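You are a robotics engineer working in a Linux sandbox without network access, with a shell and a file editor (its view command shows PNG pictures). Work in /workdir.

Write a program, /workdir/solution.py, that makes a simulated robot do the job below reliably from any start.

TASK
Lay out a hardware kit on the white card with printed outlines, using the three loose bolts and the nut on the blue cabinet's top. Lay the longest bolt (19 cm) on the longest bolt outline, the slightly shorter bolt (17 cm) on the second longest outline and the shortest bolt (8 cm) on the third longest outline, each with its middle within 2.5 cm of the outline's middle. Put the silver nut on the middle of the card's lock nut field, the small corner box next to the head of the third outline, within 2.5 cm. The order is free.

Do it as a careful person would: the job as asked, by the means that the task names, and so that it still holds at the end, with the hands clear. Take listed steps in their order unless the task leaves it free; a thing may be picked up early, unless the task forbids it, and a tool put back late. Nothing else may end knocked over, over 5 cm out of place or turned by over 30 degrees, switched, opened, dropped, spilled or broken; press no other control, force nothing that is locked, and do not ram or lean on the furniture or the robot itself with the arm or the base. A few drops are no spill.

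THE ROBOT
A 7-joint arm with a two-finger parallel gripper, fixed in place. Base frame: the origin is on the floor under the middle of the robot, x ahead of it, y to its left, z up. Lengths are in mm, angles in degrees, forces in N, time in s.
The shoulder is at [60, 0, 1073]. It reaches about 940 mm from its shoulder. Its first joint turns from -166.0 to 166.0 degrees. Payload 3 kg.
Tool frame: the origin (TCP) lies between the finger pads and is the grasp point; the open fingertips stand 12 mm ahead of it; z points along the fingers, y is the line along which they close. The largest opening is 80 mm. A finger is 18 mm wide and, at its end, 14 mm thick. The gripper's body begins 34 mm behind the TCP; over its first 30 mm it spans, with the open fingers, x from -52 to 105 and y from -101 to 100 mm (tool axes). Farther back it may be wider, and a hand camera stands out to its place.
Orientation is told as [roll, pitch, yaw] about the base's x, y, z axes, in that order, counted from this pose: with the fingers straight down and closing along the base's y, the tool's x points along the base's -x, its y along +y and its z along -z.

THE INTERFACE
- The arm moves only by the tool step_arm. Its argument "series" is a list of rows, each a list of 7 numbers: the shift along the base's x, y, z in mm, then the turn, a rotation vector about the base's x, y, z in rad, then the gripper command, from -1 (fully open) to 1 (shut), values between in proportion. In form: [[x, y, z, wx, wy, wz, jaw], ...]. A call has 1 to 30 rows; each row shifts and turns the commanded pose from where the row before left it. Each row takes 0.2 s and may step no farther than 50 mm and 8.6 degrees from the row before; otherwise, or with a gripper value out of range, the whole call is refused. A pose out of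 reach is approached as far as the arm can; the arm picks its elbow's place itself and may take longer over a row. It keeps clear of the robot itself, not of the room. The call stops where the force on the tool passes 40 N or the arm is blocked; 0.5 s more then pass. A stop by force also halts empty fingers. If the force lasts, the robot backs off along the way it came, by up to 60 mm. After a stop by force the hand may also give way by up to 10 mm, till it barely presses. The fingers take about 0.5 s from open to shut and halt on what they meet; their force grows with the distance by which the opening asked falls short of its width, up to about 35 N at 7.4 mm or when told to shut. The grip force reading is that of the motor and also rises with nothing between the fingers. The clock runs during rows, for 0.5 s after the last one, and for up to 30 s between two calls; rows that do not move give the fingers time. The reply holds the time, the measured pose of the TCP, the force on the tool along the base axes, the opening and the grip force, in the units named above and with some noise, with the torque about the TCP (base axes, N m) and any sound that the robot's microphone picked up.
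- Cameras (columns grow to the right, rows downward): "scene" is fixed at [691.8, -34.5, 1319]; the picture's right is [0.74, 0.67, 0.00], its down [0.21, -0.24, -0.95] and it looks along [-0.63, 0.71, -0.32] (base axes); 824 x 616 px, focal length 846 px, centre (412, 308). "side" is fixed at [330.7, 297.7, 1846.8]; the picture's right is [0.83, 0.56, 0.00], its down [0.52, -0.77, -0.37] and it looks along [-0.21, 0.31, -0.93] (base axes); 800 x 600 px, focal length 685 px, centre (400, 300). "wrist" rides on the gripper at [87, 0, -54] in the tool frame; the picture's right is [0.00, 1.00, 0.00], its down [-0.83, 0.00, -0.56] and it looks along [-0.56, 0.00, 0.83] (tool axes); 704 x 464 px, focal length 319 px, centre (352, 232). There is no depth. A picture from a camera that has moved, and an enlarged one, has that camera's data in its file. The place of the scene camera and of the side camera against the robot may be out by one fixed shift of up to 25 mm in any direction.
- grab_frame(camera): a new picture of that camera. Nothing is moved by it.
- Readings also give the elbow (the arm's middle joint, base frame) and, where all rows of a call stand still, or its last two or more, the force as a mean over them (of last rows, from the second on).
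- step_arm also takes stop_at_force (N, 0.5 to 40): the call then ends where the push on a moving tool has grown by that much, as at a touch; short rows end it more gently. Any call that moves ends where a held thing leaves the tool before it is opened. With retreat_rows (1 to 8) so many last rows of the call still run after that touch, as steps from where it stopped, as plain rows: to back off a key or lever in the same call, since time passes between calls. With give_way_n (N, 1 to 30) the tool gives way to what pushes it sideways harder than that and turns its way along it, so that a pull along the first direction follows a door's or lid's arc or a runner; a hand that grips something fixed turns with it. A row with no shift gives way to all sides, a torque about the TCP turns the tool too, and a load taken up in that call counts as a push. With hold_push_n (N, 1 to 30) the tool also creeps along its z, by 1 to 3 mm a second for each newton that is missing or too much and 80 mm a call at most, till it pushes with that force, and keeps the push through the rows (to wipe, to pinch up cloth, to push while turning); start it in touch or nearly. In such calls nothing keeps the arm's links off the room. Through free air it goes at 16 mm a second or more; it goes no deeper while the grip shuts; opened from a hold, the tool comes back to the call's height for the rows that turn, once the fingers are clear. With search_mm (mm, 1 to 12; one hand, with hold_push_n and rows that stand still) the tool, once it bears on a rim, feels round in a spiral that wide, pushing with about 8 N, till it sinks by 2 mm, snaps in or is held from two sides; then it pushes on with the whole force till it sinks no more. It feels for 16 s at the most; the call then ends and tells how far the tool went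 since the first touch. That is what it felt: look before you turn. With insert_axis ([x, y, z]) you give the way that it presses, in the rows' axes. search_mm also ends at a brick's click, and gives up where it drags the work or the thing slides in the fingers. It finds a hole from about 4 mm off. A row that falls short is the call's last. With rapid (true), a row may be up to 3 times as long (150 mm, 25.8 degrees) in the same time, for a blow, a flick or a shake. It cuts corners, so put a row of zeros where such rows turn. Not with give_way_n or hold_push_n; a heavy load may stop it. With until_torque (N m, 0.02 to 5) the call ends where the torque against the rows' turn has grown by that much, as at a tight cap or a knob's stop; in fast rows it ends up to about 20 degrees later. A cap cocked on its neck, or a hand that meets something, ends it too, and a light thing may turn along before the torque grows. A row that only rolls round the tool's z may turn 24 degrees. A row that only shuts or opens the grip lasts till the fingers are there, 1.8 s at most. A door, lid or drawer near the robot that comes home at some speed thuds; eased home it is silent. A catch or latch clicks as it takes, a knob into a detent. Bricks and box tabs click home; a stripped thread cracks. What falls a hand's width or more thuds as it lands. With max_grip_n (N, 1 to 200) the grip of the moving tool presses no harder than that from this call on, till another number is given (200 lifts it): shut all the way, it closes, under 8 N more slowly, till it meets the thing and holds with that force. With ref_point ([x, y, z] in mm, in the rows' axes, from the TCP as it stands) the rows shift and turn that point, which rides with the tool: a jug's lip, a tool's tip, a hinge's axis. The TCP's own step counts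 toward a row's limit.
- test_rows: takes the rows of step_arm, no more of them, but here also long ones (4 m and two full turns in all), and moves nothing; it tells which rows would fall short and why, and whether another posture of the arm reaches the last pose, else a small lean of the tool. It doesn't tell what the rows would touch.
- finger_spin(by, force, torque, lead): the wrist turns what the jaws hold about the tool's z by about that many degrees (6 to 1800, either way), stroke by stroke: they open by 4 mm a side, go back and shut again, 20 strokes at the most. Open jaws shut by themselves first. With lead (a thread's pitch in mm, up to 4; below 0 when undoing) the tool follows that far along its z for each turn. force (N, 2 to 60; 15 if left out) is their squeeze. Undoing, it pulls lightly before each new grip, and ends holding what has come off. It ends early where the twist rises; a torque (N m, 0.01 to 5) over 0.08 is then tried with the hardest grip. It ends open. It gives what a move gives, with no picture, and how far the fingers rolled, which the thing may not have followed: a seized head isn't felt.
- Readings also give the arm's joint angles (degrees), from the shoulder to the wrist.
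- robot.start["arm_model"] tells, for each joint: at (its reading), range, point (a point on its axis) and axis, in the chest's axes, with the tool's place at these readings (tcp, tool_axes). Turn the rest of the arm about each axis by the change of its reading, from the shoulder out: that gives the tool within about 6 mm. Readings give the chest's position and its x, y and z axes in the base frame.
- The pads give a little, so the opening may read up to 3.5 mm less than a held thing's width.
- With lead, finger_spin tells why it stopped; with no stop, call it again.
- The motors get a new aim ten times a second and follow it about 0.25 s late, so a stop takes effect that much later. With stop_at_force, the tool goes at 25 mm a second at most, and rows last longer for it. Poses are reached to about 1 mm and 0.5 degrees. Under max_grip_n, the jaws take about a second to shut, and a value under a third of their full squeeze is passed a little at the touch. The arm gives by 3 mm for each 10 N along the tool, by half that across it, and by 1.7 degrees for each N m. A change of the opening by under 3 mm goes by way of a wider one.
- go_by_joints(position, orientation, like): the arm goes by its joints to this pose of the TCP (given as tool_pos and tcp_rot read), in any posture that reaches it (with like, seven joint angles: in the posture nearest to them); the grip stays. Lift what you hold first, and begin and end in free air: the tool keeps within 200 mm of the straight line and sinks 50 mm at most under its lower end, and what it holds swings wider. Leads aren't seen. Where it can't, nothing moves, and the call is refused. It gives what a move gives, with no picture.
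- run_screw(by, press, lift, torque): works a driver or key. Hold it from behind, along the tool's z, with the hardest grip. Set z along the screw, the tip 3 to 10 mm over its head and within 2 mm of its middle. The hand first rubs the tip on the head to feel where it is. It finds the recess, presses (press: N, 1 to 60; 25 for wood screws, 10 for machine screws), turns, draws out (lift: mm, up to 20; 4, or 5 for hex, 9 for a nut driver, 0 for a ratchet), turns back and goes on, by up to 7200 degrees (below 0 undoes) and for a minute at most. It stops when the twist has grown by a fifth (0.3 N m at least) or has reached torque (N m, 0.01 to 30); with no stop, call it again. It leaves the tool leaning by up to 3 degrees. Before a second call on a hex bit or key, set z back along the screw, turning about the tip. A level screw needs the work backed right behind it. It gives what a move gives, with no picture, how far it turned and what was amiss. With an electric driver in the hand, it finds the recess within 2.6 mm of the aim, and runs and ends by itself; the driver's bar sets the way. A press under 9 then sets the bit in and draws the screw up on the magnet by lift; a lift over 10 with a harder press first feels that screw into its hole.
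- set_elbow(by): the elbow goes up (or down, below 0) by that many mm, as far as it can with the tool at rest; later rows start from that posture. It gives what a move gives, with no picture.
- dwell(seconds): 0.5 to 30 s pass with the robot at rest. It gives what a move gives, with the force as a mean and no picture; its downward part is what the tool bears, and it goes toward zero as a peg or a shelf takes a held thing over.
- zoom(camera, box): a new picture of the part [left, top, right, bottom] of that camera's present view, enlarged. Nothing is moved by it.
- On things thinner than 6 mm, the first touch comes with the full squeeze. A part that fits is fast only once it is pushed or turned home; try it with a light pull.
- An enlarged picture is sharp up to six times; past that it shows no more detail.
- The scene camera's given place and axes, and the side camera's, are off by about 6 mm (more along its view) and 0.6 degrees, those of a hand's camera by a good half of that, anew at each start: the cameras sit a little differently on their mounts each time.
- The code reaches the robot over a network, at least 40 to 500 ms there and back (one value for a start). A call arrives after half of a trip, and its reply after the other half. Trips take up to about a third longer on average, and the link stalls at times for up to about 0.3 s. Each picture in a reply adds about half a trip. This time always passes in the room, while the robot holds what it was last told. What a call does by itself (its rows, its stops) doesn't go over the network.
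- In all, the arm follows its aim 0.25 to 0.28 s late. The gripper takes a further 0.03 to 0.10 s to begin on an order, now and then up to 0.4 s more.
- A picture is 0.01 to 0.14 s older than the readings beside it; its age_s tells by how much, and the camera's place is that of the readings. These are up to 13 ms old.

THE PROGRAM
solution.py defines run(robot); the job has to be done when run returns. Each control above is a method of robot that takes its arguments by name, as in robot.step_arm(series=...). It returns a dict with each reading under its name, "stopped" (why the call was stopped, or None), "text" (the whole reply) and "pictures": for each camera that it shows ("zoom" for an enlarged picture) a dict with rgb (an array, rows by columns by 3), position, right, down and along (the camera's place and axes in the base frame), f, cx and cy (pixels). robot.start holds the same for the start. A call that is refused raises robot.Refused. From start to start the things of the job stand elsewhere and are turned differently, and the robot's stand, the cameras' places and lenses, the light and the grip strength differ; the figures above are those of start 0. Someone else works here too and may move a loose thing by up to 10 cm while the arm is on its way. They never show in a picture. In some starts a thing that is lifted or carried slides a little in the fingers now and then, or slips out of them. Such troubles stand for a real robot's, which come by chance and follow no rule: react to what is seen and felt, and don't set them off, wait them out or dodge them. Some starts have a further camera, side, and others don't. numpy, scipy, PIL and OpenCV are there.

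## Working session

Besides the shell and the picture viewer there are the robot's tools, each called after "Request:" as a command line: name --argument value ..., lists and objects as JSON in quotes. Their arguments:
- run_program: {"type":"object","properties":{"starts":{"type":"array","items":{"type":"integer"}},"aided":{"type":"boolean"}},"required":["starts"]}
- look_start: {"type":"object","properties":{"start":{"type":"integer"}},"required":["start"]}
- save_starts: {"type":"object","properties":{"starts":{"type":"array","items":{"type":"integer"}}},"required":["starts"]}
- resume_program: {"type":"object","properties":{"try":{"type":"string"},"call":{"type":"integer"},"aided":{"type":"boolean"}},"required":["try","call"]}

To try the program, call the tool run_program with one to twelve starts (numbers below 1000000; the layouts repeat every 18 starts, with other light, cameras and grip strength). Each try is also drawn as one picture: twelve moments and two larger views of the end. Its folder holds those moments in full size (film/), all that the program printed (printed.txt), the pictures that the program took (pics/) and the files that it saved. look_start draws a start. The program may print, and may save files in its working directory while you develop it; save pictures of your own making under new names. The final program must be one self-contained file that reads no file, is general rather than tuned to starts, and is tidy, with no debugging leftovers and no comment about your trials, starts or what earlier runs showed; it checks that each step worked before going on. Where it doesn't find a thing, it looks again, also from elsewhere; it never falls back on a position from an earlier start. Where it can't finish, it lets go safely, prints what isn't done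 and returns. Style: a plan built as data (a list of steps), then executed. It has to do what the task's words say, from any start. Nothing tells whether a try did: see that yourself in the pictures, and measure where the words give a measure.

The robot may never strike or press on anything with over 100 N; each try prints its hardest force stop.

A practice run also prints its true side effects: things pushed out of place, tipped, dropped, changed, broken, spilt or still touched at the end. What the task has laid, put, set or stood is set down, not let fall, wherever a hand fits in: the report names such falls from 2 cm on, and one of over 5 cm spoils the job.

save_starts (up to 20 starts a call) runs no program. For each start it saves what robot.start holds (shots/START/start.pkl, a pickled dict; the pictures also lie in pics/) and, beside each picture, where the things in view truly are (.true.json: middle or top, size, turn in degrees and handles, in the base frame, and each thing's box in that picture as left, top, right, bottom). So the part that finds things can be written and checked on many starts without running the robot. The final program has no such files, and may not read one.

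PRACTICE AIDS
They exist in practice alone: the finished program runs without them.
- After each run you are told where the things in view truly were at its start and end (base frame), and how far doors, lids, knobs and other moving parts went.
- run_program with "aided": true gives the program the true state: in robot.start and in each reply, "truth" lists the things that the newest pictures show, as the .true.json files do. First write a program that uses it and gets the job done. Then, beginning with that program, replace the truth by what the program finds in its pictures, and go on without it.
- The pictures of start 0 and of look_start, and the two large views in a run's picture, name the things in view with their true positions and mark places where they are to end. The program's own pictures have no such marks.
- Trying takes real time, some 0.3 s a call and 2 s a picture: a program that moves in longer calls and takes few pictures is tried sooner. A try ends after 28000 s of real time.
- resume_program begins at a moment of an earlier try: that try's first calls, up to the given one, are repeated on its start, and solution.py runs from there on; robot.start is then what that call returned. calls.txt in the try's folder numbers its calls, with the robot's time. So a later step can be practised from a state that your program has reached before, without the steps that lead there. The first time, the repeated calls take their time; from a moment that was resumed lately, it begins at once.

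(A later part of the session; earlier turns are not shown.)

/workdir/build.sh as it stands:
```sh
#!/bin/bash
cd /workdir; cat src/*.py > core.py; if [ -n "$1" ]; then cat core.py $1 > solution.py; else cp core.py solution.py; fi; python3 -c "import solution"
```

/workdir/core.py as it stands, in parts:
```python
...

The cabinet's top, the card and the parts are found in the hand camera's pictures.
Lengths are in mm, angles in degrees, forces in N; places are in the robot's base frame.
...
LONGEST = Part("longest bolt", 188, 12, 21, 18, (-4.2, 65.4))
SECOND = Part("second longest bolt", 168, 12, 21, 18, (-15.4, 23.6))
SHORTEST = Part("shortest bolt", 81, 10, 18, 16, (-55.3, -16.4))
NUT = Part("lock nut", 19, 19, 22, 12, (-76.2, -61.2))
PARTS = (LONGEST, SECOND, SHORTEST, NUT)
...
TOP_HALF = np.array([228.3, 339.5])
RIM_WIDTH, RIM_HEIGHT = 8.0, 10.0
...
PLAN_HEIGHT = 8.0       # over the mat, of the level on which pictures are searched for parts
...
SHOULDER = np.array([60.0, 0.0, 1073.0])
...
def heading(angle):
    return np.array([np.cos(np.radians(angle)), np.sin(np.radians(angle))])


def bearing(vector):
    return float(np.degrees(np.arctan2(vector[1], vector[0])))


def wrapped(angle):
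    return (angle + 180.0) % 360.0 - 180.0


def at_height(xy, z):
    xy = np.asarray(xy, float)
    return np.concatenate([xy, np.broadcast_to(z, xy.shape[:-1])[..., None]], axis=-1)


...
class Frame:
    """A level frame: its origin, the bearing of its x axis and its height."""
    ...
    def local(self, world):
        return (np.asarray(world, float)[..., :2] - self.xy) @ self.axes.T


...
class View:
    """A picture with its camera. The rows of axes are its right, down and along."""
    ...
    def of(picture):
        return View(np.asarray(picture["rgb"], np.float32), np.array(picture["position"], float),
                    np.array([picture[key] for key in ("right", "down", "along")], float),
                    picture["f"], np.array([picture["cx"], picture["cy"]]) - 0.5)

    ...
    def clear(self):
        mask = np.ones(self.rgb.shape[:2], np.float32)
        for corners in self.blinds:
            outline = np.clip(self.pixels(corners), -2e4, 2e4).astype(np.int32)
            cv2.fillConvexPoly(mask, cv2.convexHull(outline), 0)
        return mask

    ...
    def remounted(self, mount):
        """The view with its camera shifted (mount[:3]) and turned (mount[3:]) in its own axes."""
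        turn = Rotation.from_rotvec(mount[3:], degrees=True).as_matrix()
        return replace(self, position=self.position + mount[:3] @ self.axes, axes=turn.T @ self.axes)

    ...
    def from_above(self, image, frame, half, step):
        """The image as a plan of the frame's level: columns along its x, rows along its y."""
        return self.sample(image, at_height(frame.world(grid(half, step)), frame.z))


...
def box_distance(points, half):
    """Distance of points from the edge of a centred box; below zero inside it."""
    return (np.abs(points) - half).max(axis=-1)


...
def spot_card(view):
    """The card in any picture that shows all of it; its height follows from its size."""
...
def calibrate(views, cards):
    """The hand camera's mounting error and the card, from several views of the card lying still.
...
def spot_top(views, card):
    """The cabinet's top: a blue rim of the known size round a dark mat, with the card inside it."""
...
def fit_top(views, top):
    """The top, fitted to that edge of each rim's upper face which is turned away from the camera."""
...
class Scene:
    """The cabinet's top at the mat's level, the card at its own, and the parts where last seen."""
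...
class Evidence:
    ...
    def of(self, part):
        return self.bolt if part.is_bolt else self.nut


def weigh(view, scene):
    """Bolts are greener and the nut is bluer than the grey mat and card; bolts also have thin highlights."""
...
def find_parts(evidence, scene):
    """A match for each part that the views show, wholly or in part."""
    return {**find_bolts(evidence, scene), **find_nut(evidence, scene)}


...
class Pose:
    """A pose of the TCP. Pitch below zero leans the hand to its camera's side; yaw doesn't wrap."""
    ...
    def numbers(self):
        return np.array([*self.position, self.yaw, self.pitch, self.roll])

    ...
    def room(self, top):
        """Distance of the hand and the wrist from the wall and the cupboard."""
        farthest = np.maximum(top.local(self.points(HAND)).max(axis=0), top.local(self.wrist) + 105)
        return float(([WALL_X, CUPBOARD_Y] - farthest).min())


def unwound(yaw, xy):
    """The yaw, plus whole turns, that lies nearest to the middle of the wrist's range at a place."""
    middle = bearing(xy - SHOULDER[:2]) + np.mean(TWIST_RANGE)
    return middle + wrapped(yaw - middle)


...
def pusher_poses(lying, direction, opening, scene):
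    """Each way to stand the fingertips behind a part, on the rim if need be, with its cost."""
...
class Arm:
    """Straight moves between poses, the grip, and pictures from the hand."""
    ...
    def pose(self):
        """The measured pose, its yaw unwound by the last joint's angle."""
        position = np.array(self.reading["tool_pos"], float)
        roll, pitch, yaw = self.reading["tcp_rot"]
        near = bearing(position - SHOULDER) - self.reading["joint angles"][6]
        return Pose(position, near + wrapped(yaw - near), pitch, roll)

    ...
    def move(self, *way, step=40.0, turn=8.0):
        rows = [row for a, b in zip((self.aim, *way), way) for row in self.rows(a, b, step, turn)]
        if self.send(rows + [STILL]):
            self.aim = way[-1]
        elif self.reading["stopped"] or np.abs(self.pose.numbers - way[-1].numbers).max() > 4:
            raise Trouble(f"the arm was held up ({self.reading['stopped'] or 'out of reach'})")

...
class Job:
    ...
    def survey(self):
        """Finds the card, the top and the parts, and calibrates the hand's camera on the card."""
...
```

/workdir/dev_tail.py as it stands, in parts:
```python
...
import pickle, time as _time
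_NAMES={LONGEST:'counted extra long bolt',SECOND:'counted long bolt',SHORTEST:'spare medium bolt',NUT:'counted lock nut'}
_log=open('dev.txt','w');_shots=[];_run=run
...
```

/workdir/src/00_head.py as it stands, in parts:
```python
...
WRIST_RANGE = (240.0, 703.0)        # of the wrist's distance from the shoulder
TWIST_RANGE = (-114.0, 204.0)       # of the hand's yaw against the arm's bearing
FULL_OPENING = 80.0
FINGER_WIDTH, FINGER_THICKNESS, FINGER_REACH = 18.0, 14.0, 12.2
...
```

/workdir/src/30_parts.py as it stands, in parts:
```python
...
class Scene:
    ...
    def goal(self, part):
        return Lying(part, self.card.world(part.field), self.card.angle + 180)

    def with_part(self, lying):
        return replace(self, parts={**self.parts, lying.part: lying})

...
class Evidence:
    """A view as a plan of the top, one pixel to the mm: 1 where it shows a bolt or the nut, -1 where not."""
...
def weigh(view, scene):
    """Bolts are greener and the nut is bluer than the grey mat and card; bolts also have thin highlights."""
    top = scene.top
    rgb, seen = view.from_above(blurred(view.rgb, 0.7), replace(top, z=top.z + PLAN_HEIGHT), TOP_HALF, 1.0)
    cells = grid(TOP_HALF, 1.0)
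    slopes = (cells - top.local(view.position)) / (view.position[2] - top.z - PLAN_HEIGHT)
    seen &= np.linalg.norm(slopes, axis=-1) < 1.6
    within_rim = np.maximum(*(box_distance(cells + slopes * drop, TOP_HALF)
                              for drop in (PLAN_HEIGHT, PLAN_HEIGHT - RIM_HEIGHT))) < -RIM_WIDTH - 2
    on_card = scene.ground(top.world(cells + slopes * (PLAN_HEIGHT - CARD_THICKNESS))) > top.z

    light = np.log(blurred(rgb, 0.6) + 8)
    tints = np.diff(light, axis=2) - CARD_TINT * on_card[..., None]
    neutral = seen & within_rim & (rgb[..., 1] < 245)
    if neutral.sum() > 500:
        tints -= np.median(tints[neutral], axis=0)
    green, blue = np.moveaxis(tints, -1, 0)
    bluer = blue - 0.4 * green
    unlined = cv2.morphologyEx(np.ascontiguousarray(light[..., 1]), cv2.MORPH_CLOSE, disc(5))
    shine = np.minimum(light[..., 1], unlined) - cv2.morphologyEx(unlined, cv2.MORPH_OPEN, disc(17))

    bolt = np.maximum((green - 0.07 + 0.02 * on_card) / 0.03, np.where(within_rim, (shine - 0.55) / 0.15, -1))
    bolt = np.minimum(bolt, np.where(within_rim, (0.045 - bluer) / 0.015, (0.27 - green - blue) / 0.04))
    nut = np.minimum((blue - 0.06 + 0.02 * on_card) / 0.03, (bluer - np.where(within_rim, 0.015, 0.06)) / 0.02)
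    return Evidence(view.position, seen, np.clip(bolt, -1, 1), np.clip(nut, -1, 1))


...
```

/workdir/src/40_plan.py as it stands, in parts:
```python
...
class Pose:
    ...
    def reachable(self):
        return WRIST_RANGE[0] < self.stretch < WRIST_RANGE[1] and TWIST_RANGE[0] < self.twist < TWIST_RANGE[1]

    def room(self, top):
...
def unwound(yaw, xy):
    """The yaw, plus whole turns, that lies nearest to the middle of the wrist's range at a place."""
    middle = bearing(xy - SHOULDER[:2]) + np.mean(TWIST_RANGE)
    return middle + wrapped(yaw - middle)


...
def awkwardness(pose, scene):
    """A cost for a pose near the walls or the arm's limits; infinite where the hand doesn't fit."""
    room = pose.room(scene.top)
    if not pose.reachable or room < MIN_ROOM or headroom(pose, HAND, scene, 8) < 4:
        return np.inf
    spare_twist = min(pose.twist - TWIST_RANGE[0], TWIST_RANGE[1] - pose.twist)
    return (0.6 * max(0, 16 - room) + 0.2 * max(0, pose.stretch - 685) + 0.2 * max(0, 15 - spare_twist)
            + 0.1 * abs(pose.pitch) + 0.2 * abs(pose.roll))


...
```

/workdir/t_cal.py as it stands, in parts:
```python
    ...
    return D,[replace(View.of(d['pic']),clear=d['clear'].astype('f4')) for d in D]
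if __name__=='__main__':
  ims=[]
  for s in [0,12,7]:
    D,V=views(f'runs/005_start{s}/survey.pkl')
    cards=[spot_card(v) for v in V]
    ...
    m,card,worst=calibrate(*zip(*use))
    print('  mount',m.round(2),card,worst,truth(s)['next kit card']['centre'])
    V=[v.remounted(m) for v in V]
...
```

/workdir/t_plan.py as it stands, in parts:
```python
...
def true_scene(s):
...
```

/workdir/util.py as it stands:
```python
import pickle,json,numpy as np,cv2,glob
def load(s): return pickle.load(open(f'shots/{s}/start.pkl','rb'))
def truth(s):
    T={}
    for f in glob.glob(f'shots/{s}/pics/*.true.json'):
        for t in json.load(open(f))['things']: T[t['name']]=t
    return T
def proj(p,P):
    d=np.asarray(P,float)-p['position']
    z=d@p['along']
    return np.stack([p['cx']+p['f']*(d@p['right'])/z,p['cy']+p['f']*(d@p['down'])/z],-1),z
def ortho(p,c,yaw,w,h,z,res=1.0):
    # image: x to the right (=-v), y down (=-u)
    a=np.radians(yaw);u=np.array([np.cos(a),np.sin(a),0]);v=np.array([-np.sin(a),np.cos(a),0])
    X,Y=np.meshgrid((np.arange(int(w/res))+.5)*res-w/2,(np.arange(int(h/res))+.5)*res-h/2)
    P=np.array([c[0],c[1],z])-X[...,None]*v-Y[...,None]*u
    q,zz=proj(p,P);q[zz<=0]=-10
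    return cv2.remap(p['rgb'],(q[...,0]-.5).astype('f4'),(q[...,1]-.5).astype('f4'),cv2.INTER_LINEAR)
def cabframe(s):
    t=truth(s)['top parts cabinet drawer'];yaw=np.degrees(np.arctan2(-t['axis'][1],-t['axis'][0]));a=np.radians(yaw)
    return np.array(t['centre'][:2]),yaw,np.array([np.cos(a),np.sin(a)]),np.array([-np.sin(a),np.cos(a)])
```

```bash
cd /workdir && cat t_cal.py | head -20; cat > t_parts.py <<'E'
from core import *
from util import *
import time
NAMES={LONGEST:'counted extra long bolt',SECOND:'counted long bolt',SHORTEST:'spare medium bolt',NUT:'counted lock nut'}
def withclear(v,c):
    v.__dict__['clear']=c.astype(np.float32);return v
def rep(found,T,dl=0):
    o=''
    for p in PARTS:
        t=T.get(NAMES[p])
        if p not in found: o+=' |   --  ';continue
        m=found[p]
        if t is None: o+=f' | ?? f{m.fill:.2f} s{m.seen:.2f}';continue
        e=Frame(np.array(t['centre'][:2])+dl,t['yaw'],0).local(m.lying.xy)
        o+=f" | {e[0]:.1f},{e[1]:.1f} {wrapped(m.lying.angle-t['yaw']-180)*p.is_bolt:.1f} f{m.fill:.2f} s{m.seen:.2f} {'SURE' if m.sure else ''}{min(m.lead,999):.0f}"
    return o
if __name__=='__main__':
  for s in [0,12,7]:
    D=pickle.load(open(f'runs/005_start{s}/survey.pkl','rb'))
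    V=[withclear(View.of(d['pic']),d['clear']) for d in D]
    cards=[spot_card(v) for v in V]
    m,card,worst=calibrate(V,cards);print(m.round(2),card,worst)
    V=[withclear(v.remounted(m),d['clear']) for v,d in zip(V,D)]
    top,n=fit_top(V,spot_top(V[:1],card));sc=Scene(top,card,{})
    t=time.time();E=[weigh(v,sc) for v in V];t1=time.time()
    print(s,'all',n,rep(find_parts(E,sc),truth(s)),round(t1-t,1),round(time.time()-t1,1))
    for e in E: print('     ',rep(find_parts([e],sc),truth(s)))
  for s in range(18):
    v=View.of(load(s)['pictures']['wrist']);v.clear[325:]=0;T=truth(s)
    card=spot_card(v)
    if card is None or 'next kit card' not in T: continue
    top,n=fit_top([v],spot_top([v],card));sc=Scene(top,card,{})
    print(s,rep(find_parts([weigh(v,sc)],sc),T,card.xy-T['next kit card']['centre'][:2]))
E
python3 t_parts.py
```

```text
from core import *
from util import *
import sys,time
def views(path):
    D=pickle.load(open(path,'rb'))
    return D,[replace(View.of(d['pic']),clear=d['clear'].astype('f4')) for d in D]
if __name__=='__main__':
  ims=[]
  for s in [0,12,7]:
    D,V=views(f'runs/005_start{s}/survey.pkl')
    cards=[spot_card(v) for v in V]
    print(s,[None if c is None else (c.xy.round(1).tolist(),round(c.z,1),round(c.angle,1)) for c in cards])
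    use=[(v,c) for v,c in zip(V,cards) if c is not None]
    m,card,worst=calibrate(*zip(*use))
    print('  mount',m.round(2),card,worst,truth(s)['next kit card']['centre'])
    V=[v.remounted(m) for v in V]
    top=spot_top(V,card);top,n=fit_top(V,top)
    c,yaw,u,w=cabframe(s)
    print('  top',(top.xy-c)@u,(top.xy-c)@w,top.angle,n)
    rim=replace(top,z=top.z+10)
[-1.1   1.15  6.03 -0.04 -0.09 -0.16] Frame(xy=array([283.43215091, 495.78549897]), angle=np.float64(314.99610968660323), z=np.float64(962.8705916063474)) 0.14372507881779484
0 all 376  | 2.5,-0.1 -0.2 f0.96 s0.74 240 | 0.6,0.3 -0.1 f0.97 s1.00 SURE240 | 0.7,-0.2 1.2 f0.92 s1.00 SURE999 | -0.5,-2.0 0.0 f0.91 s1.00 SURE999 1.2 5.8
       | 2.3,1.2 0.9 f0.90 s0.34 64 | 1.1,0.2 -0.4 f0.97 s1.00 SURE244 | 0.3,-1.0 0.4 f0.97 s0.51 64 | -1.5,-2.1 0.0 f0.91 s1.00 SURE999
       | 2.4,0.8 -0.0 f0.97 s0.73 3 | 1.6,0.1 0.6 f0.99 s0.94 3 | -0.7,-0.4 1.9 f0.99 s1.00 SURE999 |   --  
       | -289.1,-316.8 90.4 f0.45 s1.00 SURE260 | 1.4,1.0 -0.3 f0.97 s1.00 SURE260 | 1.9,0.1 1.5 f0.89 s1.00 SURE884 | -0.4,-3.0 0.0 f0.97 s1.00 SURE999
       | 4.0,-451.1 -0.0 f0.99 s0.79 0 | 25.6,401.7 91.1 f0.88 s0.55 0 |   --   |   --  
       |   --   | -0.1,0.5 -0.1 f0.98 s0.76 0 |   --   | -0.0,-1.7 0.0 f0.90 s1.00 SURE999
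[ 1.96 -2.41 -4.15  0.18  0.39 -0.32] Frame(xy=array([682.40300221, 149.93403458]), angle=np.float64(270.0275671485001), z=np.float64(962.9554934745803)) 0.18409817962025699
12 all 336  | 0.9,-0.4 -0.3 f0.96 s1.00 SURE525 | 0.2,-0.5 0.2 f0.98 s1.00 SURE525 | -0.2,0.5 1.8 f0.98 s1.00 SURE795 | -1.0,1.4 -0.0 f0.95 s1.00 SURE999 1.2 6.6
       | 1.7,-0.4 -0.5 f0.99 s0.91 237 | -0.3,-0.6 0.2 f0.99 s0.99 SURE237 | -0.8,0.1 2.9 f1.00 s1.00 SURE816 | -2.6,2.7 -0.0 f0.99 s1.00 SURE999
       | 1.4,-0.5 -0.2 f0.97 s1.00 SURE198 |   --   |   --   | 0.3,4.0 -0.0 f0.90 s0.61 999
       | 0.9,0.0 -0.7 f0.96 s1.00 SURE525 | 0.3,-0.3 0.2 f0.98 s1.00 SURE525 | -0.2,-0.1 3.8 f0.98 s0.93 999 | -1.8,-0.1 -0.0 f0.96 s1.00 SURE999
       | -0.9,-0.6 -0.0 f0.98 s0.82 44 | 1.2,-0.4 0.2 f0.99 s0.63 44 | -1.4,1.4 0.0 f0.97 s0.78 910 | 0.9,2.6 -0.0 f0.85 s0.71 999
       |   --   |   --   | 0.4,0.5 0.5 f0.96 s1.00 SURE999 |   --  
[ 1.88 -1.11  2.06 -0.09 -0.23 -0.25] Frame(xy=array([351.01749171, 455.20310976]), angle=np.float64(314.96502976554297), z=np.float64(964.1016298032243)) 0.13532790542016215
7 all 401  | 1.0,-0.2 -0.5 f0.91 s1.00 SURE250 | 2.3,-0.1 0.6 f0.92 s1.00 SURE250 | 0.5,-0.2 0.4 f0.91 s1.00 SURE915 | -0.6,-0.5 -0.0 f0.94 s1.00 SURE999 1.1 5.4
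       | 1.0,-0.2 -0.8 f0.91 s1.00 SURE230 | 3.8,-0.2 -0.0 f0.99 s0.76 230 | 1.1,-0.4 0.5 f0.91 s1.00 SURE914 | -1.3,-1.9 -0.0 f0.91 s1.00 SURE999
       | 0.7,-0.3 -0.3 f0.92 s1.00 SURE174 | 2.5,2.9 4.0 f0.94 s0.38 174 | -0.4,-0.4 0.8 f0.97 s1.00 SURE906 | -0.5,1.6 -0.0 f0.75 s0.37 999
       |   --   | 3.2,-0.1 0.4 f0.91 s1.00 38 | 1.0,-0.2 0.5 f0.89 s1.00 SURE916 | -1.4,-1.2 -0.0 f0.99 s1.00 SURE999
       | 214.6,-599.4 -0.0 f0.99 s0.64 1 | -220.0,434.4 90.2 f0.87 s0.41 1 | -45.6,138.9 174.3 f0.63 s0.58 254 | 0.0,-0.5 -0.0 f0.92 s0.55 999
       |   --   |   --   | 2.8,0.0 -0.1 f0.93 s0.53 18 | 0.2,-1.4 -0.0 f0.95 s1.00 SURE999
0  | 6.3,0.1 -0.1 f0.98 s0.78 0 |   --   | -1.8,-3.3 4.5 f0.99 s1.00 SURE999 |   --  
3  | 37.6,15.7 -0.2 f0.92 s0.34 111 | -9.2,-9.3 1.4 f0.99 s1.00 SURE111 | 6.2,4.6 2.8 f0.99 s1.00 SURE999 | 7.3,-0.5 -0.0 f0.93 s1.00 SURE999
4  |   --   | 242.3,459.3 -0.5 f0.96 s0.82 1 |   --   |   --  
5  | 2.6,0.0 -0.6 f0.93 s0.90 27 |   --   |   --   |   --  
6  | 4.4,2.2 -0.5 f0.96 s0.95 SURE210 | 2.6,-2.3 0.1 f0.79 s0.85 210 | -1.8,-1.1 2.2 f0.99 s1.00 SURE891 | 1.4,3.3 -0.0 f0.94 s1.00 SURE999
9  | 4.2,0.7 -1.7 f0.97 s0.89 34 | -329.8,230.8 91.2 f0.43 s1.00 8 |   --   |   --  
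10  |   --   |   --   |   --   |   --  
11  | -6.0,0.1 -0.5 f0.90 s0.42 0 | 2.2,1.9 3.6 f0.95 s0.27 0 |   --   | 1.3,0.4 -0.0 f0.86 s0.74 999
12  |   --   | 93.0,498.0 -1.2 f0.97 s0.41 0 | -246.8,231.2 84.9 f0.88 s0.24 7 |   --  
13  | 3.4,0.2 -0.2 f0.92 s0.83 1 | 65.5,502.4 -91.7 f0.62 s1.00 1 | -0.8,-3.0 6.9 f0.82 s1.00 SURE137 |   --  
17  | 146.4,-376.4 2.0 f0.94 s0.65 1 | 1.5,-2.9 0.1 f0.91 s0.67 1 | -1.4,-1.0 3.0 f0.98 s1.00 SURE591 | 1.8,-3.3 0.0 f0.95 s1.00 SURE999
```

```bash
cd /workdir && cat > t_ev.py <<'E'
from t_parts import *
def show(v,sc,e):
    rgb,seen=v.from_above(v.rgb,replace(sc.top,z=sc.top.z+PLAN_HEIGHT),TOP_HALF,1.0)
    a=(rgb*(0.35+0.65*e.seen[...,None])).clip(0,255).astype('u1')
    b=np.zeros_like(a);b[...,1]=(e.bolt*127+127)*e.seen;b[...,2]=(e.nut*127+127)*e.seen;b[...,0]=60*~e.seen
    return np.concatenate([a,b],1)
if __name__=='__main__':
  ims=[]
  for s,i in [(0,2),(0,3),(7,3)]:
    D=pickle.load(open(f'runs/005_start{s}/survey.pkl','rb'))
    V=[withclear(View.of(d['pic']),d['clear']) for d in D]
    cards=[spot_card(v) for v in V]
    m,card,worst=calibrate(V,cards)
    V=[withclear(v.remounted(m),d['clear']) for v,d in zip(V,D)]
    top,n=fit_top(V,spot_top(V[:1],card));sc=Scene(top,card,{})
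    ims.append(show(V[i],sc,weigh(V[i],sc)))
  for s in [13]:
    v=View.of(load(s)['pictures']['wrist']);v.clear[325:]=0;T=truth(s)
    card=spot_card(v)
    top,n=fit_top([v],spot_top([v],card));sc=Scene(top,card,{})
    ims.append(show(v,sc,weigh(v,sc)))
  cv2.imwrite('o.png',np.concatenate([np.concatenate(ims[:2],1),np.concatenate(ims[2:],1)],0)[...,::-1])
E
python3 t_ev.py
```

```text
(no output)
```

View /workdir/o.png

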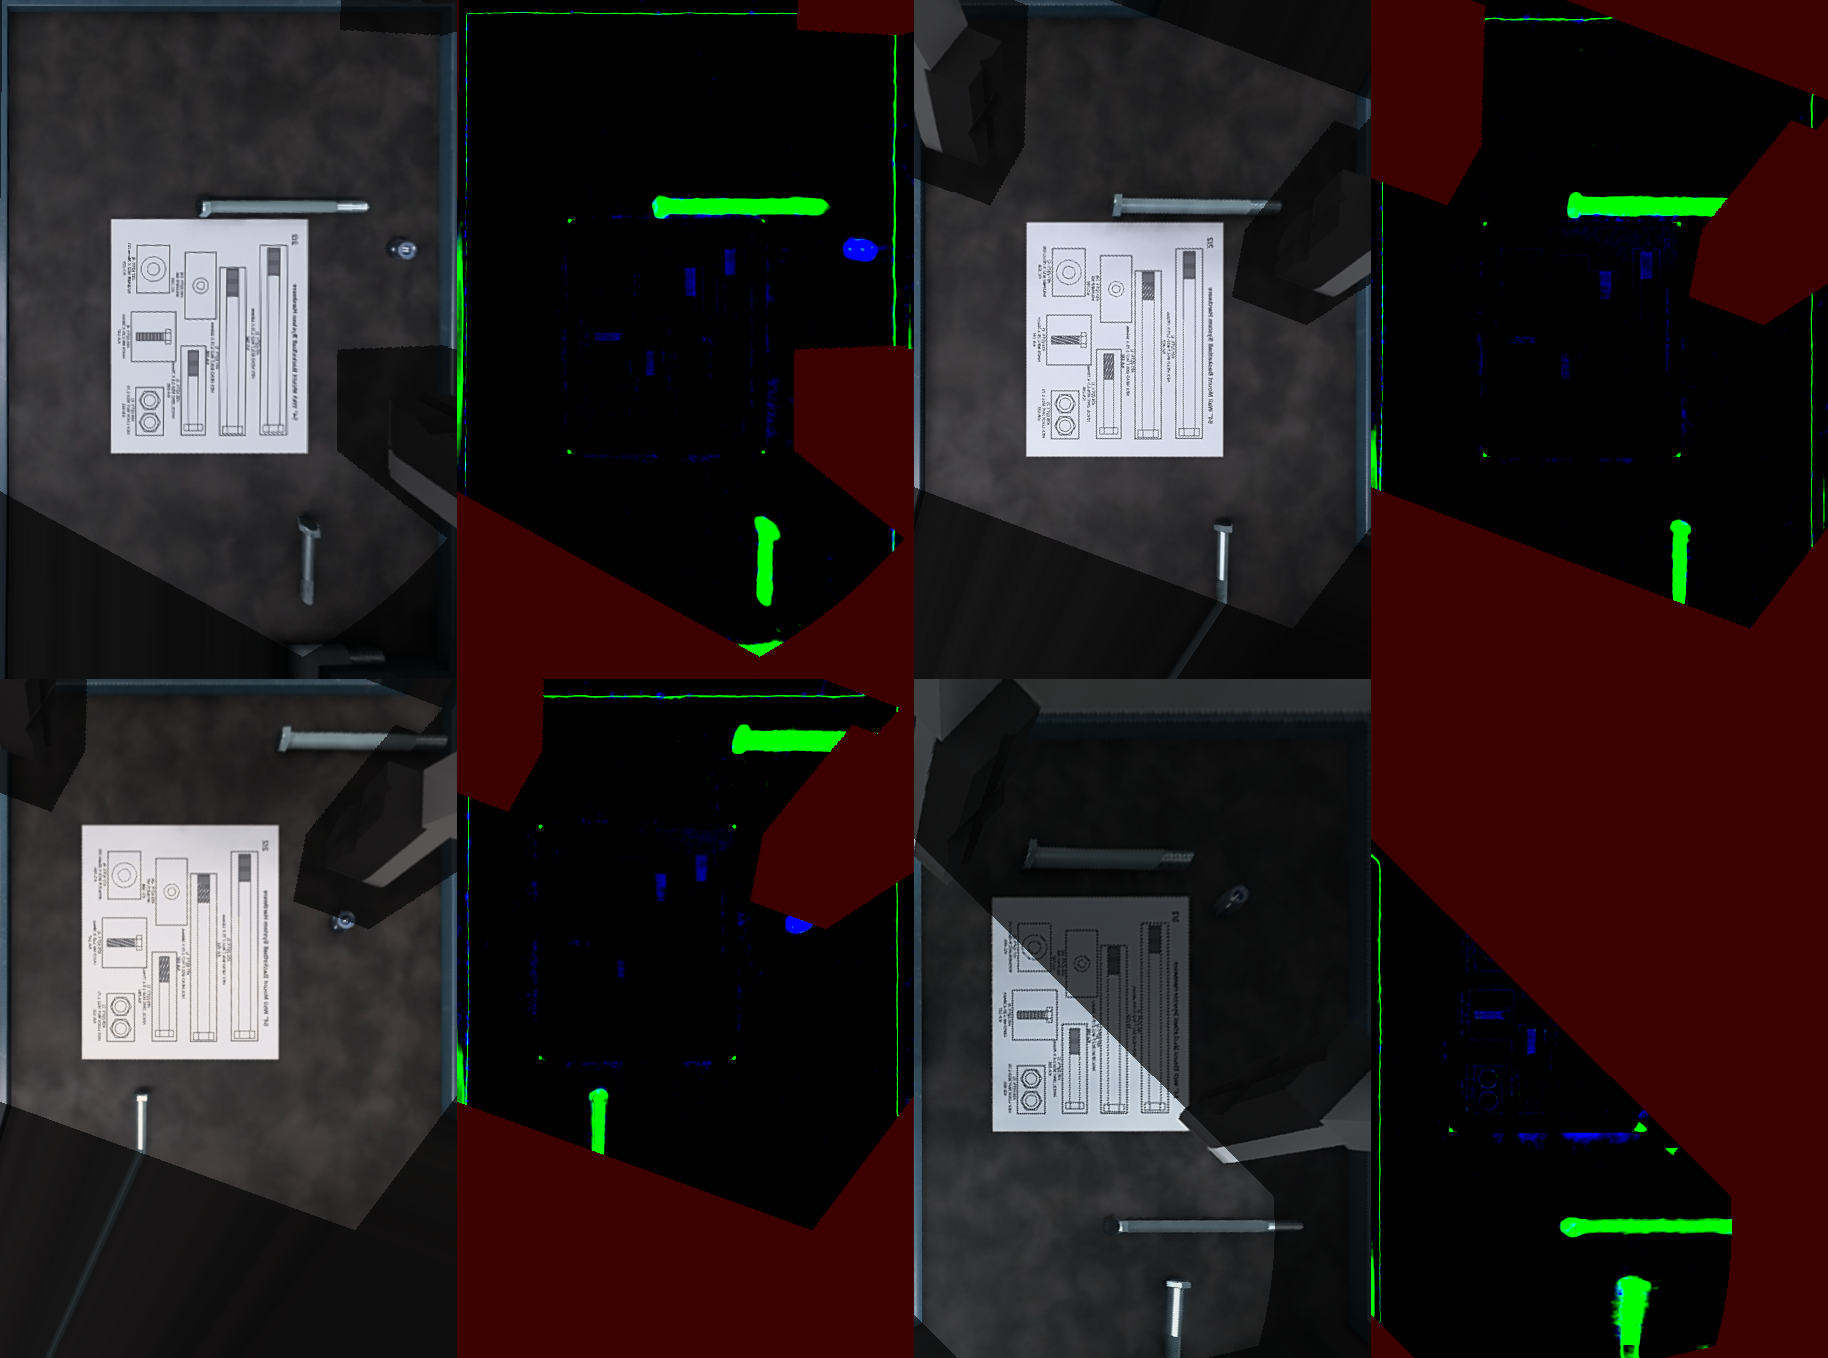

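```bash
cd /workdir && python3 - <<'E'
s=open('src/30_parts.py').read()
s=s.replace('''    return Evidence(view.position, seen, np.clip(bolt, -1, 1), np.clip(nut, -1, 1))
''','''    most = np.where(box_distance(cells, TOP_HALF) < -RIM_WIDTH, 1, -1)
    return Evidence(view.position, seen, np.clip(bolt, -1, most), np.clip(nut, -1, most))
''')
open('src/30_parts.py','w').write(s)
E
./build.sh dev_tail.py; cat > t_dbg.py <<'E'
from t_plan import *
for s in (0,1,11,12):
    sc=true_scene(s)
    for p in PARTS[:2]: sc=sc.with_part(sc.goal(p))
    l=sc.parts[SHORTEST];print(s,sc.top.local(l.xy).round(),l.angle-sc.top.angle,np.linalg.norm(l.xy-SHOULDER[:2]),'bearing',bearing(l.xy-SHOULDER[:2])-sc.top.angle,'nut',sc.top.local(sc.parts[NUT].xy).round())
    for yaw in l.angle+np.array([0,180]):
      for pitch in (0,-8,-15,-22,8,15):
        P=Pose(at_height(l.xy,972.),unwound(yaw,l.xy),pitch)
        print('   ',round(P.yaw-sc.top.angle),pitch,'stretch %.0f twist %.0f room %.0f'%(P.stretch,P.twist,P.room(sc.top)))
    for d in l.angle+np.array([90,-90]):
        print('  push',wrapped(d-sc.top.angle),[(round(c,1),p.pitch) for c,p,g in pusher_poses(l,d,20,sc)])
E
python3 t_dbg.py
```

```text
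0 [ 82. 226.] 270.0 736.1148008293271 bearing 34.59072634520092 nut [176. -89.]
    -90 0 stretch 657 twist -125 room 47
    -90 -8 stretch 674 twist -125 room 47
    -90 -15 stretch 690 twist -125 room 47
    -90 -22 stretch 706 twist -125 room 32
    -90 8 stretch 640 twist -125 room 47
    -90 15 stretch 626 twist -125 room 47
    90 0 stretch 657 twist 55 room 51
    90 -8 stretch 640 twist 55 room 51
    90 -15 stretch 626 twist 55 room 51
    90 -22 stretch 613 twist 55 room 51
    90 8 stretch 674 twist 55 room 51
    90 15 stretch 690 twist 55 room 51
  push 0.0 [(0.0, 0), (0.8, -8), (np.float64(3.0), -15), (inf, -22), (0.0, 0), (0.8, 8), (np.float64(3.0), 15), (inf, 22)]
  push -180.0 [(0.0, 0), (0.8, -8), (1.5, -15), (2.2, -22), (0.0, 0), (0.8, 8), (1.5, 15), (2.2, 22)]
1 [141. 137.] 270.0 787.8134296900504 bearing 24.724855920685215 nut [  87. -154.]
    -90 0 stretch 708 twist -115 room -12
    -90 -8 stretch 721 twist -115 room -12
    -90 -15 stretch 733 twist -115 room -12
    -90 -22 stretch 744 twist -115 room -12
    -90 8 stretch 695 twist -115 room -12
    -90 15 stretch 685 twist -115 room -12
    90 0 stretch 708 twist 65 room -8
    90 -8 stretch 695 twist 65 room -8
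    90 -15 stretch 685 twist 65 room -8
    90 -22 stretch 676 twist 65 room -8
    90 8 stretch 721 twist 65 room -8
    90 15 stretch 733 twist 65 room -8
  push 0.0 [(inf, 0), (inf, -8), (inf, -15), (inf, -22), (np.float64(1.6), 0), (inf, 8), (inf, 15), (inf, 22)]
  push -180.0 [(inf, 0), (np.float64(3.1), -8), (1.5, -15), (2.2, -22), (inf, 0), (inf, 8), (inf, 15), (inf, 22)]
11 [140. 252.] 270.0 815.924016070124 bearing 28.919563791350967 nut [ 153. -170.]
    -90 0 stretch 736 twist -119 room -11
    -90 -8 stretch 751 twist -119 room -11
    -90 -15 stretch 764 twist -119 room -11
    -90 -22 stretch 778 twist -119 room -11
    -90 8 stretch 721 twist -119 room -11
    -90 15 stretch 710 twist -119 room -11
    90 0 stretch 736 twist 61 room -7
    90 -8 stretch 721 twist 61 room -7
    90 -15 stretch 710 twist 61 room -7
    90 -22 stretch 699 twist 61 room -7
    90 8 stretch 751 twist 61 room -7
    90 15 stretch 764 twist 61 room -7
  push 0.0 [(inf, 0), (inf, -8), (inf, -15), (inf, -22), (inf, 0), (inf, 8), (inf, 15), (inf, 22)]
  push -180.0 [(inf, 0), (inf, -8), (np.float64(5.1), -15), (2.2, -22), (inf, 0), (inf, 8), (inf, 15), (inf, 22)]
12 [140. -35.] 270.0 755.8002381582054 bearing 8.751925845627317 nut [ 188. -159.]
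    -90 0 stretch 676 twist -99 room -11
    -90 -8 stretch 681 twist -99 room -11
    -90 -15 stretch 686 twist -99 room -11
    -90 -22 stretch 691 twist -99 room -11
    -90 8 stretch 672 twist -99 room -11
    -90 15 stretch 669 twist -99 room -11
    90 0 stretch 676 twist 81 room -7
    90 -8 stretch 672 twist 81 room -7
    90 -15 stretch 669 twist 81 room -7
    90 -22 stretch 666 twist 81 room -7
    90 8 stretch 681 twist 81 room -7
    90 15 stretch 686 twist 81 room -7
  push 0.0 [(6.2, 0), (inf, -8), (inf, -15), (inf, -22), (0.0, 0), (np.float64(4.3), 8), (inf, 15), (inf, 22)]
  push -180.0 [(np.float64(1.8), 0), (0.8, -8), (1.5, -15), (2.2, -22), (inf, 0), (inf, 8), (inf, 15), (inf, 22)]
```

```bash
cd /workdir && cat > probe_tail.py <<'E'

def run(robot):
    print([ (j['range']) for j in robot.start['arm_model']['joints']] if 'joints' in robot.start['arm_model'] else robot.start['arm_model'])
    arm=Arm(robot)
    for r,az in ((560,70),(700,70)):
        xy=SHOULDER[:2]+r*heading(az)
        arm.move(Pose(at_height(xy,1200.),az))
        arm.move(Pose(at_height(xy,1030.),az))
        for tws in ([-90,-110,-118,-124,-130,-136,-142,-150],[0,90,180,200,208,214,220,226]):
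            for tw in tws:
                try: arm.move(Pose(at_height(xy,1030.),az+tw))
                except Trouble as t: print('T',t,arm.reading['text'][:300]);break
                print(r,tw,arm.pose.numbers.round(1),arm.reading['joint angles'],arm.reading['elbow'],arm.reading['time'])
        arm.move(Pose(at_height(xy,1030.),az))
        print(r,0,arm.reading['joint angles'],arm.reading['elbow'])
        if r==560: continue
E
sed -i 's/((560,70),(700,70))/((480,75),(600,75))/' probe_tail.py; ./build.sh probe_tail.py
```

```text
(no output)
```

Request:
run_program --starts '[0]' --aided true

```text
start 0: the program ran to its end; ended at 76 s after 38 calls; force stops 0; side effects: none; picture: runs/006_start0/film.png
truly, at the start (base frame, mm): counted extra long bolt middle [113.0, 775.0, 968.0], turned 45.0 degrees; next card extra long bolt field top [327.0, 545.0, 963.0], turned -45.0 degrees; counted long bolt middle [427.0, 452.0, 968.0], turned 45.0 degrees; next card long bolt field top [289.0, 523.0, 963.0], turned -45.0 degrees; spare medium bolt middle [193.0, 724.0, 967.0], turned 135.0 degrees; next card medium bolt field top [233.0, 523.0, 963.0], turned -45.0 degrees; counted lock nut middle [482.0, 568.0, 966.0], turned 168.0 degrees; next card lock nut field top [187.0, 507.0, 963.0], turned -45.0 degrees; next kit card middle [284.0, 496.0, 961.0], turned -45.0 degrees; top parts cabinet drawer middle [223.0, 435.0, 863.0], slid to 0.0 (shut 0.0, open 375.0)
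truly, at the end (base frame, mm): counted extra long bolt middle [113.0, 775.0, 968.0], turned 45.0 degrees; next card extra long bolt field top [327.0, 545.0, 963.0], turned -45.0 degrees; counted long bolt middle [427.0, 452.0, 968.0], turned 45.0 degrees; next card long bolt field top [289.0, 523.0, 963.0], turned -45.0 degrees; spare medium bolt middle [193.0, 724.0, 967.0], turned 135.0 degrees; next card medium bolt field top [233.0, 523.0, 963.0], turned -45.0 degrees; counted lock nut middle [482.0, 568.0, 966.0], turned 168.0 degrees; next card lock nut field top [187.0, 507.0, 963.0], turned -45.0 degrees; next kit card middle [284.0, 496.0, 961.0], turned -45.0 degrees; top parts cabinet drawer middle [223.0, 435.0, 863.0], slid to 0.0 (shut 0.0, open 375.0)
truly, parts that move: top parts cabinet drawer slides from 0 (shut) to 375 (open) mm: 0 at the start, 0 to 0 on the way, 0 at the end; second parts cabinet drawer slides from 0 (shut) to 375 (open) mm: 0 at the start, 0 to 0 on the way, 0 at the end; third parts cabinet drawer slides from 0 (shut) to 375 (open) mm: 0 at the start, 0 to 0 on the way, 0 at the end
940e+02  1.0293e+03 -1.5100e+01 -2.0000e-01  2.0000e-01] [118.8, 15.6, -46.9, 110.5, 13.0, 59.2, 81.3] [47.5, 148.4, 1356.9] 45.6
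600 -110 [ 2.1440e+02  5.7910e+02  1.0295e+03 -3.5000e+01 -2.0000e-01  2.0000e-01] [122.2, 16.6, -50.7, 110.4, 14.6, 59.6, 100.2] [42.8, 152.4, 1362.7] 47.1
600 -118 [ 2.1440e+02  5.7920e+02  1.0286e+03 -4.2700e+01 -2.0000e-01  2.0000e-01] [122.8, 17.0, -51.4, 110.4, 15.0, 59.6, 107.6] [38.5, 153.3, 1362.6] 48.1
600 -124 [ 2.1520e+02  5.7920e+02  1.0287e+03 -4.8800e+01 -2.0000e-01  2.0000e-01] [123.3, 17.2, -52.1, 110.3, 15.4, 59.7, 113.4] [36.3, 154.5, 1361.4] 49.0
600 -130 [ 2.1520e+02  5.7920e+02  1.0287e+03 -5.4700e+01 -2.0000e-01  2.0000e-01] [123.8, 17.5, -52.7, 110.3, 15.7, 59.8, 119.1] [36.7, 157.3, 1354.0] 50.0
600 -136 [ 2.1470e+02  5.7990e+02  1.0293e+03 -6.0900e+01 -1.0000e-01  1.0000e-01] [135.2, 25.1, -67.0, 109.4, 25.8, 62.8, 118.7] [-4.1, 169.8, 1345.2] 51.0
600 -142 [ 2.1540e+02  5.7990e+02  1.0296e+03 -6.6800e+01  0.0000e+00  1.0000e-01] [140.6, 33.2, -75.7, 108.6, 35.3, 66.6, 118.7] [-35.2, 182.5, 1325.3] 52.0
600 -150 [ 2.1500e+02  5.8010e+02  1.0292e+03 -7.4900e+01 -1.0000e-01 -1.0000e-01] [143.6, 47.3, -85.3, 107.0, 49.3, 75.3, 118.8] [-82.7, 205.2, 1283.9] 53.0
600 0 [2.144e+02 5.795e+02 1.030e+03 7.530e+01 1.000e-01 1.000e-01] [133.2, 23.0, -64.3, 109.5, 23.6, 62.3, -16.0] [7.5, 162.7, 1349.4] 57.5
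600 90 [2.155e+02 5.792e+02 1.030e+03 1.653e+02 0.000e+00 1.000e-01] [121.1, 16.6, -49.7, 110.0, 14.5, 60.0, -100.1] [40.2, 153.4, 1360.4] 60.7
600 180 [2.1490e+02 5.8040e+02 1.0299e+03 2.5500e+02 0.0000e+00 2.0000e-01] [110.4, 13.9, -37.7, 110.2, 9.6, 59.1, -186.4] [57.9, 149.3, 1361.2] 63.9
600 200 [ 2.1470e+02  5.7920e+02  1.0295e+03  2.7510e+02 -1.0000e-01  2.0000e-01] [107.2, 13.1, -34.1, 110.5, 8.3, 58.8, -205.6] [64.8, 144.2, 1365.8] 65.3
600 208 [ 2.1570e+02  5.7960e+02  1.0294e+03  2.8310e+02 -1.0000e-01  0.0000e+00] [79.2, 11.1, -4.4, 110.4, 0.9, 58.5, -208.7] [93.1, 137.9, 1365.2] 66.6
600 214 [2.1590e+02 5.8010e+02 1.0298e+03 2.8910e+02 1.0000e-01 1.0000e-01] [44.2, 13.0, 32.7, 110.4, -8.2, 58.7, -208.5] [126.7, 129.8, 1365.8] 67.7
600 220 [2.1520e+02 5.7980e+02 1.0289e+03 2.9490e+02 1.0000e-01 1.0000e-01] [24.4, 18.2, 54.8, 110.2, -17.2, 60.0, -208.2] [163.6, 120.0, 1358.4] 68.8
600 226 [2.1510e+02 5.8030e+02 1.0286e+03 3.0090e+02 1.0000e-01 2.0000e-01] [14.7, 25.1, 67.2, 109.6, -26.3, 62.5, -208.3] [202.3, 110.9, 1344.7] 69.7
600 0 [41.9, 13.4, 35.2, 110.5, -8.9, 58.8, 5.8] [130.7, 129.0, 1363.6]
```

```bash
cd /workdir && cut -c1-200 runs/006_start0/printed.txt | sed 's/\[ \?[0-9].[0-9]*e+02[^]]*\]//' | head -24
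```

```text
{'at': [71.54, -29.85, 23.53, 122.14, 11.5, 85.69, 91.35], 'range': [[-164.0, 164.0], [-99.0, 99.0], [-164.0, 164.0], [6.0, 174.0], [-164.0, 164.0], [-33.0, 179.0], [-209.0, 119.0]], 'point': [[60.0, 
480 -90  [65.1, -8.7, 9.8, 135.0, 1.6, 53.7, 88.7] [61.1, 36.8, 1398.9] 7.8
480 -110  [63.1, -8.8, 11.7, 134.9, 2.0, 53.9, 108.5] [57.2, 34.9, 1399.5] 9.2
480 -118  [62.3, -8.8, 12.5, 134.8, 2.1, 53.9, 116.3] [57.2, 34.9, 1399.5] 10.2
480 -124  [40.2, -10.5, 34.0, 134.9, 7.4, 54.0, 118.3] [39.4, 41.2, 1394.0] 11.4
480 -130  [18.0, -15.3, 55.2, 134.6, 15.5, 55.4, 118.3] [5.0, 53.7, 1391.7] 12.4
480 -136  [6.7, -21.4, 65.3, 134.1, 23.3, 57.5, 118.4] [-31.3, 64.0, 1380.6] 13.4
480 -142  [-0.5, -28.4, 71.1, 133.3, 31.2, 60.6, 118.5] [-66.5, 81.3, 1365.6] 14.5
480 -150  [-5.1, -35.3, 73.9, 132.5, 38.1, 64.4, 118.7] [-95.0, 95.4, 1341.9] 15.2
480 0  [19.7, -14.4, 53.7, 134.5, 14.2, 55.2, -10.9] [7.1, 50.5, 1388.0] 19.9
480 90  [32.9, -11.3, 41.2, 134.7, 8.9, 54.4, -96.8] [27.2, 41.3, 1394.8] 23.0
480 180  [43.1, -10.2, 31.2, 135.0, 6.4, 53.9, -184.8] [39.9, 38.6, 1393.2] 26.2
480 200  [45.2, -10.0, 29.3, 135.0, 5.9, 53.8, -204.6] [40.4, 40.6, 1396.6] 27.6
480 208  [69.8, -8.6, 5.1, 135.0, 0.9, 53.5, -208.6] [63.7, 33.9, 1395.4] 28.9
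480 214  [109.9, -10.4, -34.0, 134.9, -7.4, 53.8, -208.2] [100.9, 25.7, 1396.0] 30.1
480 220  [131.9, -15.3, -55.0, 134.7, -15.4, 55.1, -208.2] [134.9, 18.8, 1388.4] 31.1
480 226  [142.9, -21.2, -64.9, 134.4, -23.3, 57.0, -208.4] [171.0, 7.1, 1378.7] 32.1
480 0 [111.1, -10.6, -35.4, 134.9, -7.2, 54.2, 5.2] [99.7, 24.1, 1397.7]
600 -90  [118.8, 15.6, -46.9, 110.5, 13.0, 59.2, 81.3] [47.5, 148.4, 1356.9] 45.6
600 -110  [122.2, 16.6, -50.7, 110.4, 14.6, 59.6, 100.2] [42.8, 152.4, 1362.7] 47.1
600 -118  [122.8, 17.0, -51.4, 110.4, 15.0, 59.6, 107.6] [38.5, 153.3, 1362.6] 48.1
600 -124  [123.3, 17.2, -52.1, 110.3, 15.4, 59.7, 113.4] [36.3, 154.5, 1361.4] 49.0
600 -130  [123.8, 17.5, -52.7, 110.3, 15.7, 59.8, 119.1] [36.7, 157.3, 1354.0] 50.0
600 -136  [135.2, 25.1, -67.0, 109.4, 25.8, 62.8, 118.7] [-4.1, 169.8, 1345.2] 51.0
```

```bash
cd /workdir && python3 - <<'E'
def sub(f,a,b):
    s=open(f).read();assert a in s,(f,a);open(f,'w').write(s.replace(a,b))
sub('src/00_head.py','''TWIST_RANGE = (-114.0, 204.0)       # of the hand's yaw against the arm's bearing
''','''EASY_TWIST = (-105.0, 195.0)        # of the hand's yaw against the arm's bearing; beyond it the elbow swings out
''')
sub('src/40_plan.py','''        return WRIST_RANGE[0] < self.stretch < WRIST_RANGE[1] and TWIST_RANGE[0] < self.twist < TWIST_RANGE[1]
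''','''        return WRIST_RANGE[0] < self.stretch < WRIST_RANGE[1]
''')
sub('src/40_plan.py','np.mean(TWIST_RANGE)','np.mean(EASY_TWIST)')
sub('src/40_plan.py','''    spare_twist = min(pose.twist - TWIST_RANGE[0], TWIST_RANGE[1] - pose.twist)
    return (0.6 * max(0, 16 - room) + 0.2 * max(0, pose.stretch - 685) + 0.2 * max(0, 15 - spare_twist)
''','''    overtwist = abs(pose.twist - np.clip(pose.twist, *EASY_TWIST))
    return (0.6 * max(0, 16 - room) + 0.2 * max(0, pose.stretch - 685) + 0.2 * overtwist
''')
E
cat > sub.py <<'E'
def sub(f,a,b):
    f='/workdir/src/'+f
    s=open(f).read();assert s.count(a)==1,(f,s.count(a),a);open(f,'w').write(s.replace(a,b))
E
./build.sh dev_tail.py; python3 t_plan.py
```

```text
 0 | NUDGE y90 p-15 z982.3 d29 rm46 | y180>90 p0 r-3 o26 b4.8 rm79 | y90>-90 p0 r0 o24 b6.1 rm51 | y0>0 p-8 r0 o36 b4.3 rm13 6s
 1 | y0>-90 p0 r-3 o26 b5.5 rm116 | y0>-90 p0 r0 o26 b7.1 rm142 | NUDGE y-0 p-15 z978.6 d24 rm37 | y-0>-0 p0 r0 o36 b5.5 rm88 10s
 2 | y-0>-90 p0 r0 o26 b7.1 rm71 | y0>-90 p0 r0 o26 b7.1 rm44 | y90>-90 p0 r0 o24 b6.1 rm88 | y0>0 p0 r0 o36 b5.5 rm86 10s
 3 | y0>-90 p0 r0 o26 b7.1 rm66 | y-0>-90 p0 r0 o26 b7.1 rm180 | y90>-90 p0 r0 o24 b6.1 rm64 | y-15>-15 p0 r0 o36 b5.5 rm105 12s
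 4 | y-0>-90 p-15 r0 o26 b4.9 rm73 | y0>-90 p0 r3 o26 b5.5 rm300 | y90>-90 p0 r-3 o24 b4.8 rm6 | y0>0 p-22 r0 o36 b2.3 rm18 6s
 5 | y180>90 p0 r0 o26 b7.1 rm158 | y180>90 p0 r0 o26 b7.1 rm50 | y-90>90 p0 r-3 o24 b3.7 rm92 | y0>0 p0 r0 o36 b5.5 rm40 12s
 6 | y0>-90 p0 r0 o26 b7.1 rm47 | y0>-90 p0 r0 o26 b7.1 rm109 | y-90>90 p0 r-3 o24 b4.0 rm58 | y0>0 p0 r0 o36 b5.5 rm76 14s
 7 | NUDGE y90 p0 z982.7 d32 rm22 | y0>-90 p0 r0 o26 b7.1 rm48 | y90>-90 p0 r0 o24 b6.1 rm220 | y15>15 p0 r0 o36 b5.5 rm61 11s
 8 | y-0>-90 p0 r-3 o26 b5.2 rm170 | y0>-90 p0 r0 o26 b7.1 rm273 | y90>-90 p0 r0 o24 b6.1 rm60 | y-0>-0 p0 r0 o36 b5.5 rm21 10s
 9 | y-0>-90 p0 r0 o26 b7.1 rm197 | y0>-90 p0 r0 o26 b7.1 rm82 | y90>-90 p0 r3 o24 b3.7 rm60 | y0>-0 p-15 r0 o36 b3.3 rm18 10s
10 | y-0>-90 p0 r0 o26 b7.1 rm75 | y180>90 p0 r0 o26 b7.1 rm50 | y90>-90 p0 r0 o24 b6.1 rm120 | y0>0 p0 r0 o36 b5.5 rm85 13s
11 | y-0>-90 p0 r0 o26 b7.1 rm151 | y-0>-90 p0 r0 o26 b7.1 rm75 | NUDGE y-0 p-22 z979.2 d25 rm46 | y0>0 p0 r0 o36 b5.5 rm22 8s
12 | y-0>-90 p0 r0 o26 b7.1 rm99 | y0>-90 p0 r0 o26 b7.1 rm224 | NUDGE y-0 p-8 z977.8 d23 rm31 | y-0>0 p-22 r0 o36 b2.3 rm17 7s
13 | y0>-90 p0 r0 o26 b7.1 rm121 | y0>-90 p0 r0 o26 b7.1 rm217 | y90>-90 p0 r0 o24 b6.1 rm100 | y0>0 p0 r0 o36 b5.5 rm84 14s
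14 | y-0>-90 p0 r0 o26 b7.1 rm147 | y-0>-90 p0 r3 o26 b5.2 rm152 | y-90>90 p0 r-3 o24 b4.1 rm48 | y0>0 p0 r0 o36 b5.5 rm33 9s
15 | y180>90 p0 r0 o26 b7.1 rm80 | y180>90 p0 r0 o26 b7.1 rm244 | y-90>90 p0 r-3 o24 b4.1 rm49 | y15>15 p0 r0 o36 b5.5 rm67 13s
16 | y-0>-90 p0 r0 o26 b7.1 rm130 | y0>-90 p0 r0 o26 b7.1 rm160 | y90>-90 p0 r0 o24 b6.1 rm73 | y15>15 p0 r0 o36 b5.5 rm94 13s
17 | y180>90 p0 r0 o26 b7.1 rm135 | y180>90 p0 r0 o26 b7.1 rm113 | y90>-90 p0 r0 o24 b6.1 rm17 | y0>0 p0 r0 o36 b5.5 rm101 13s
```

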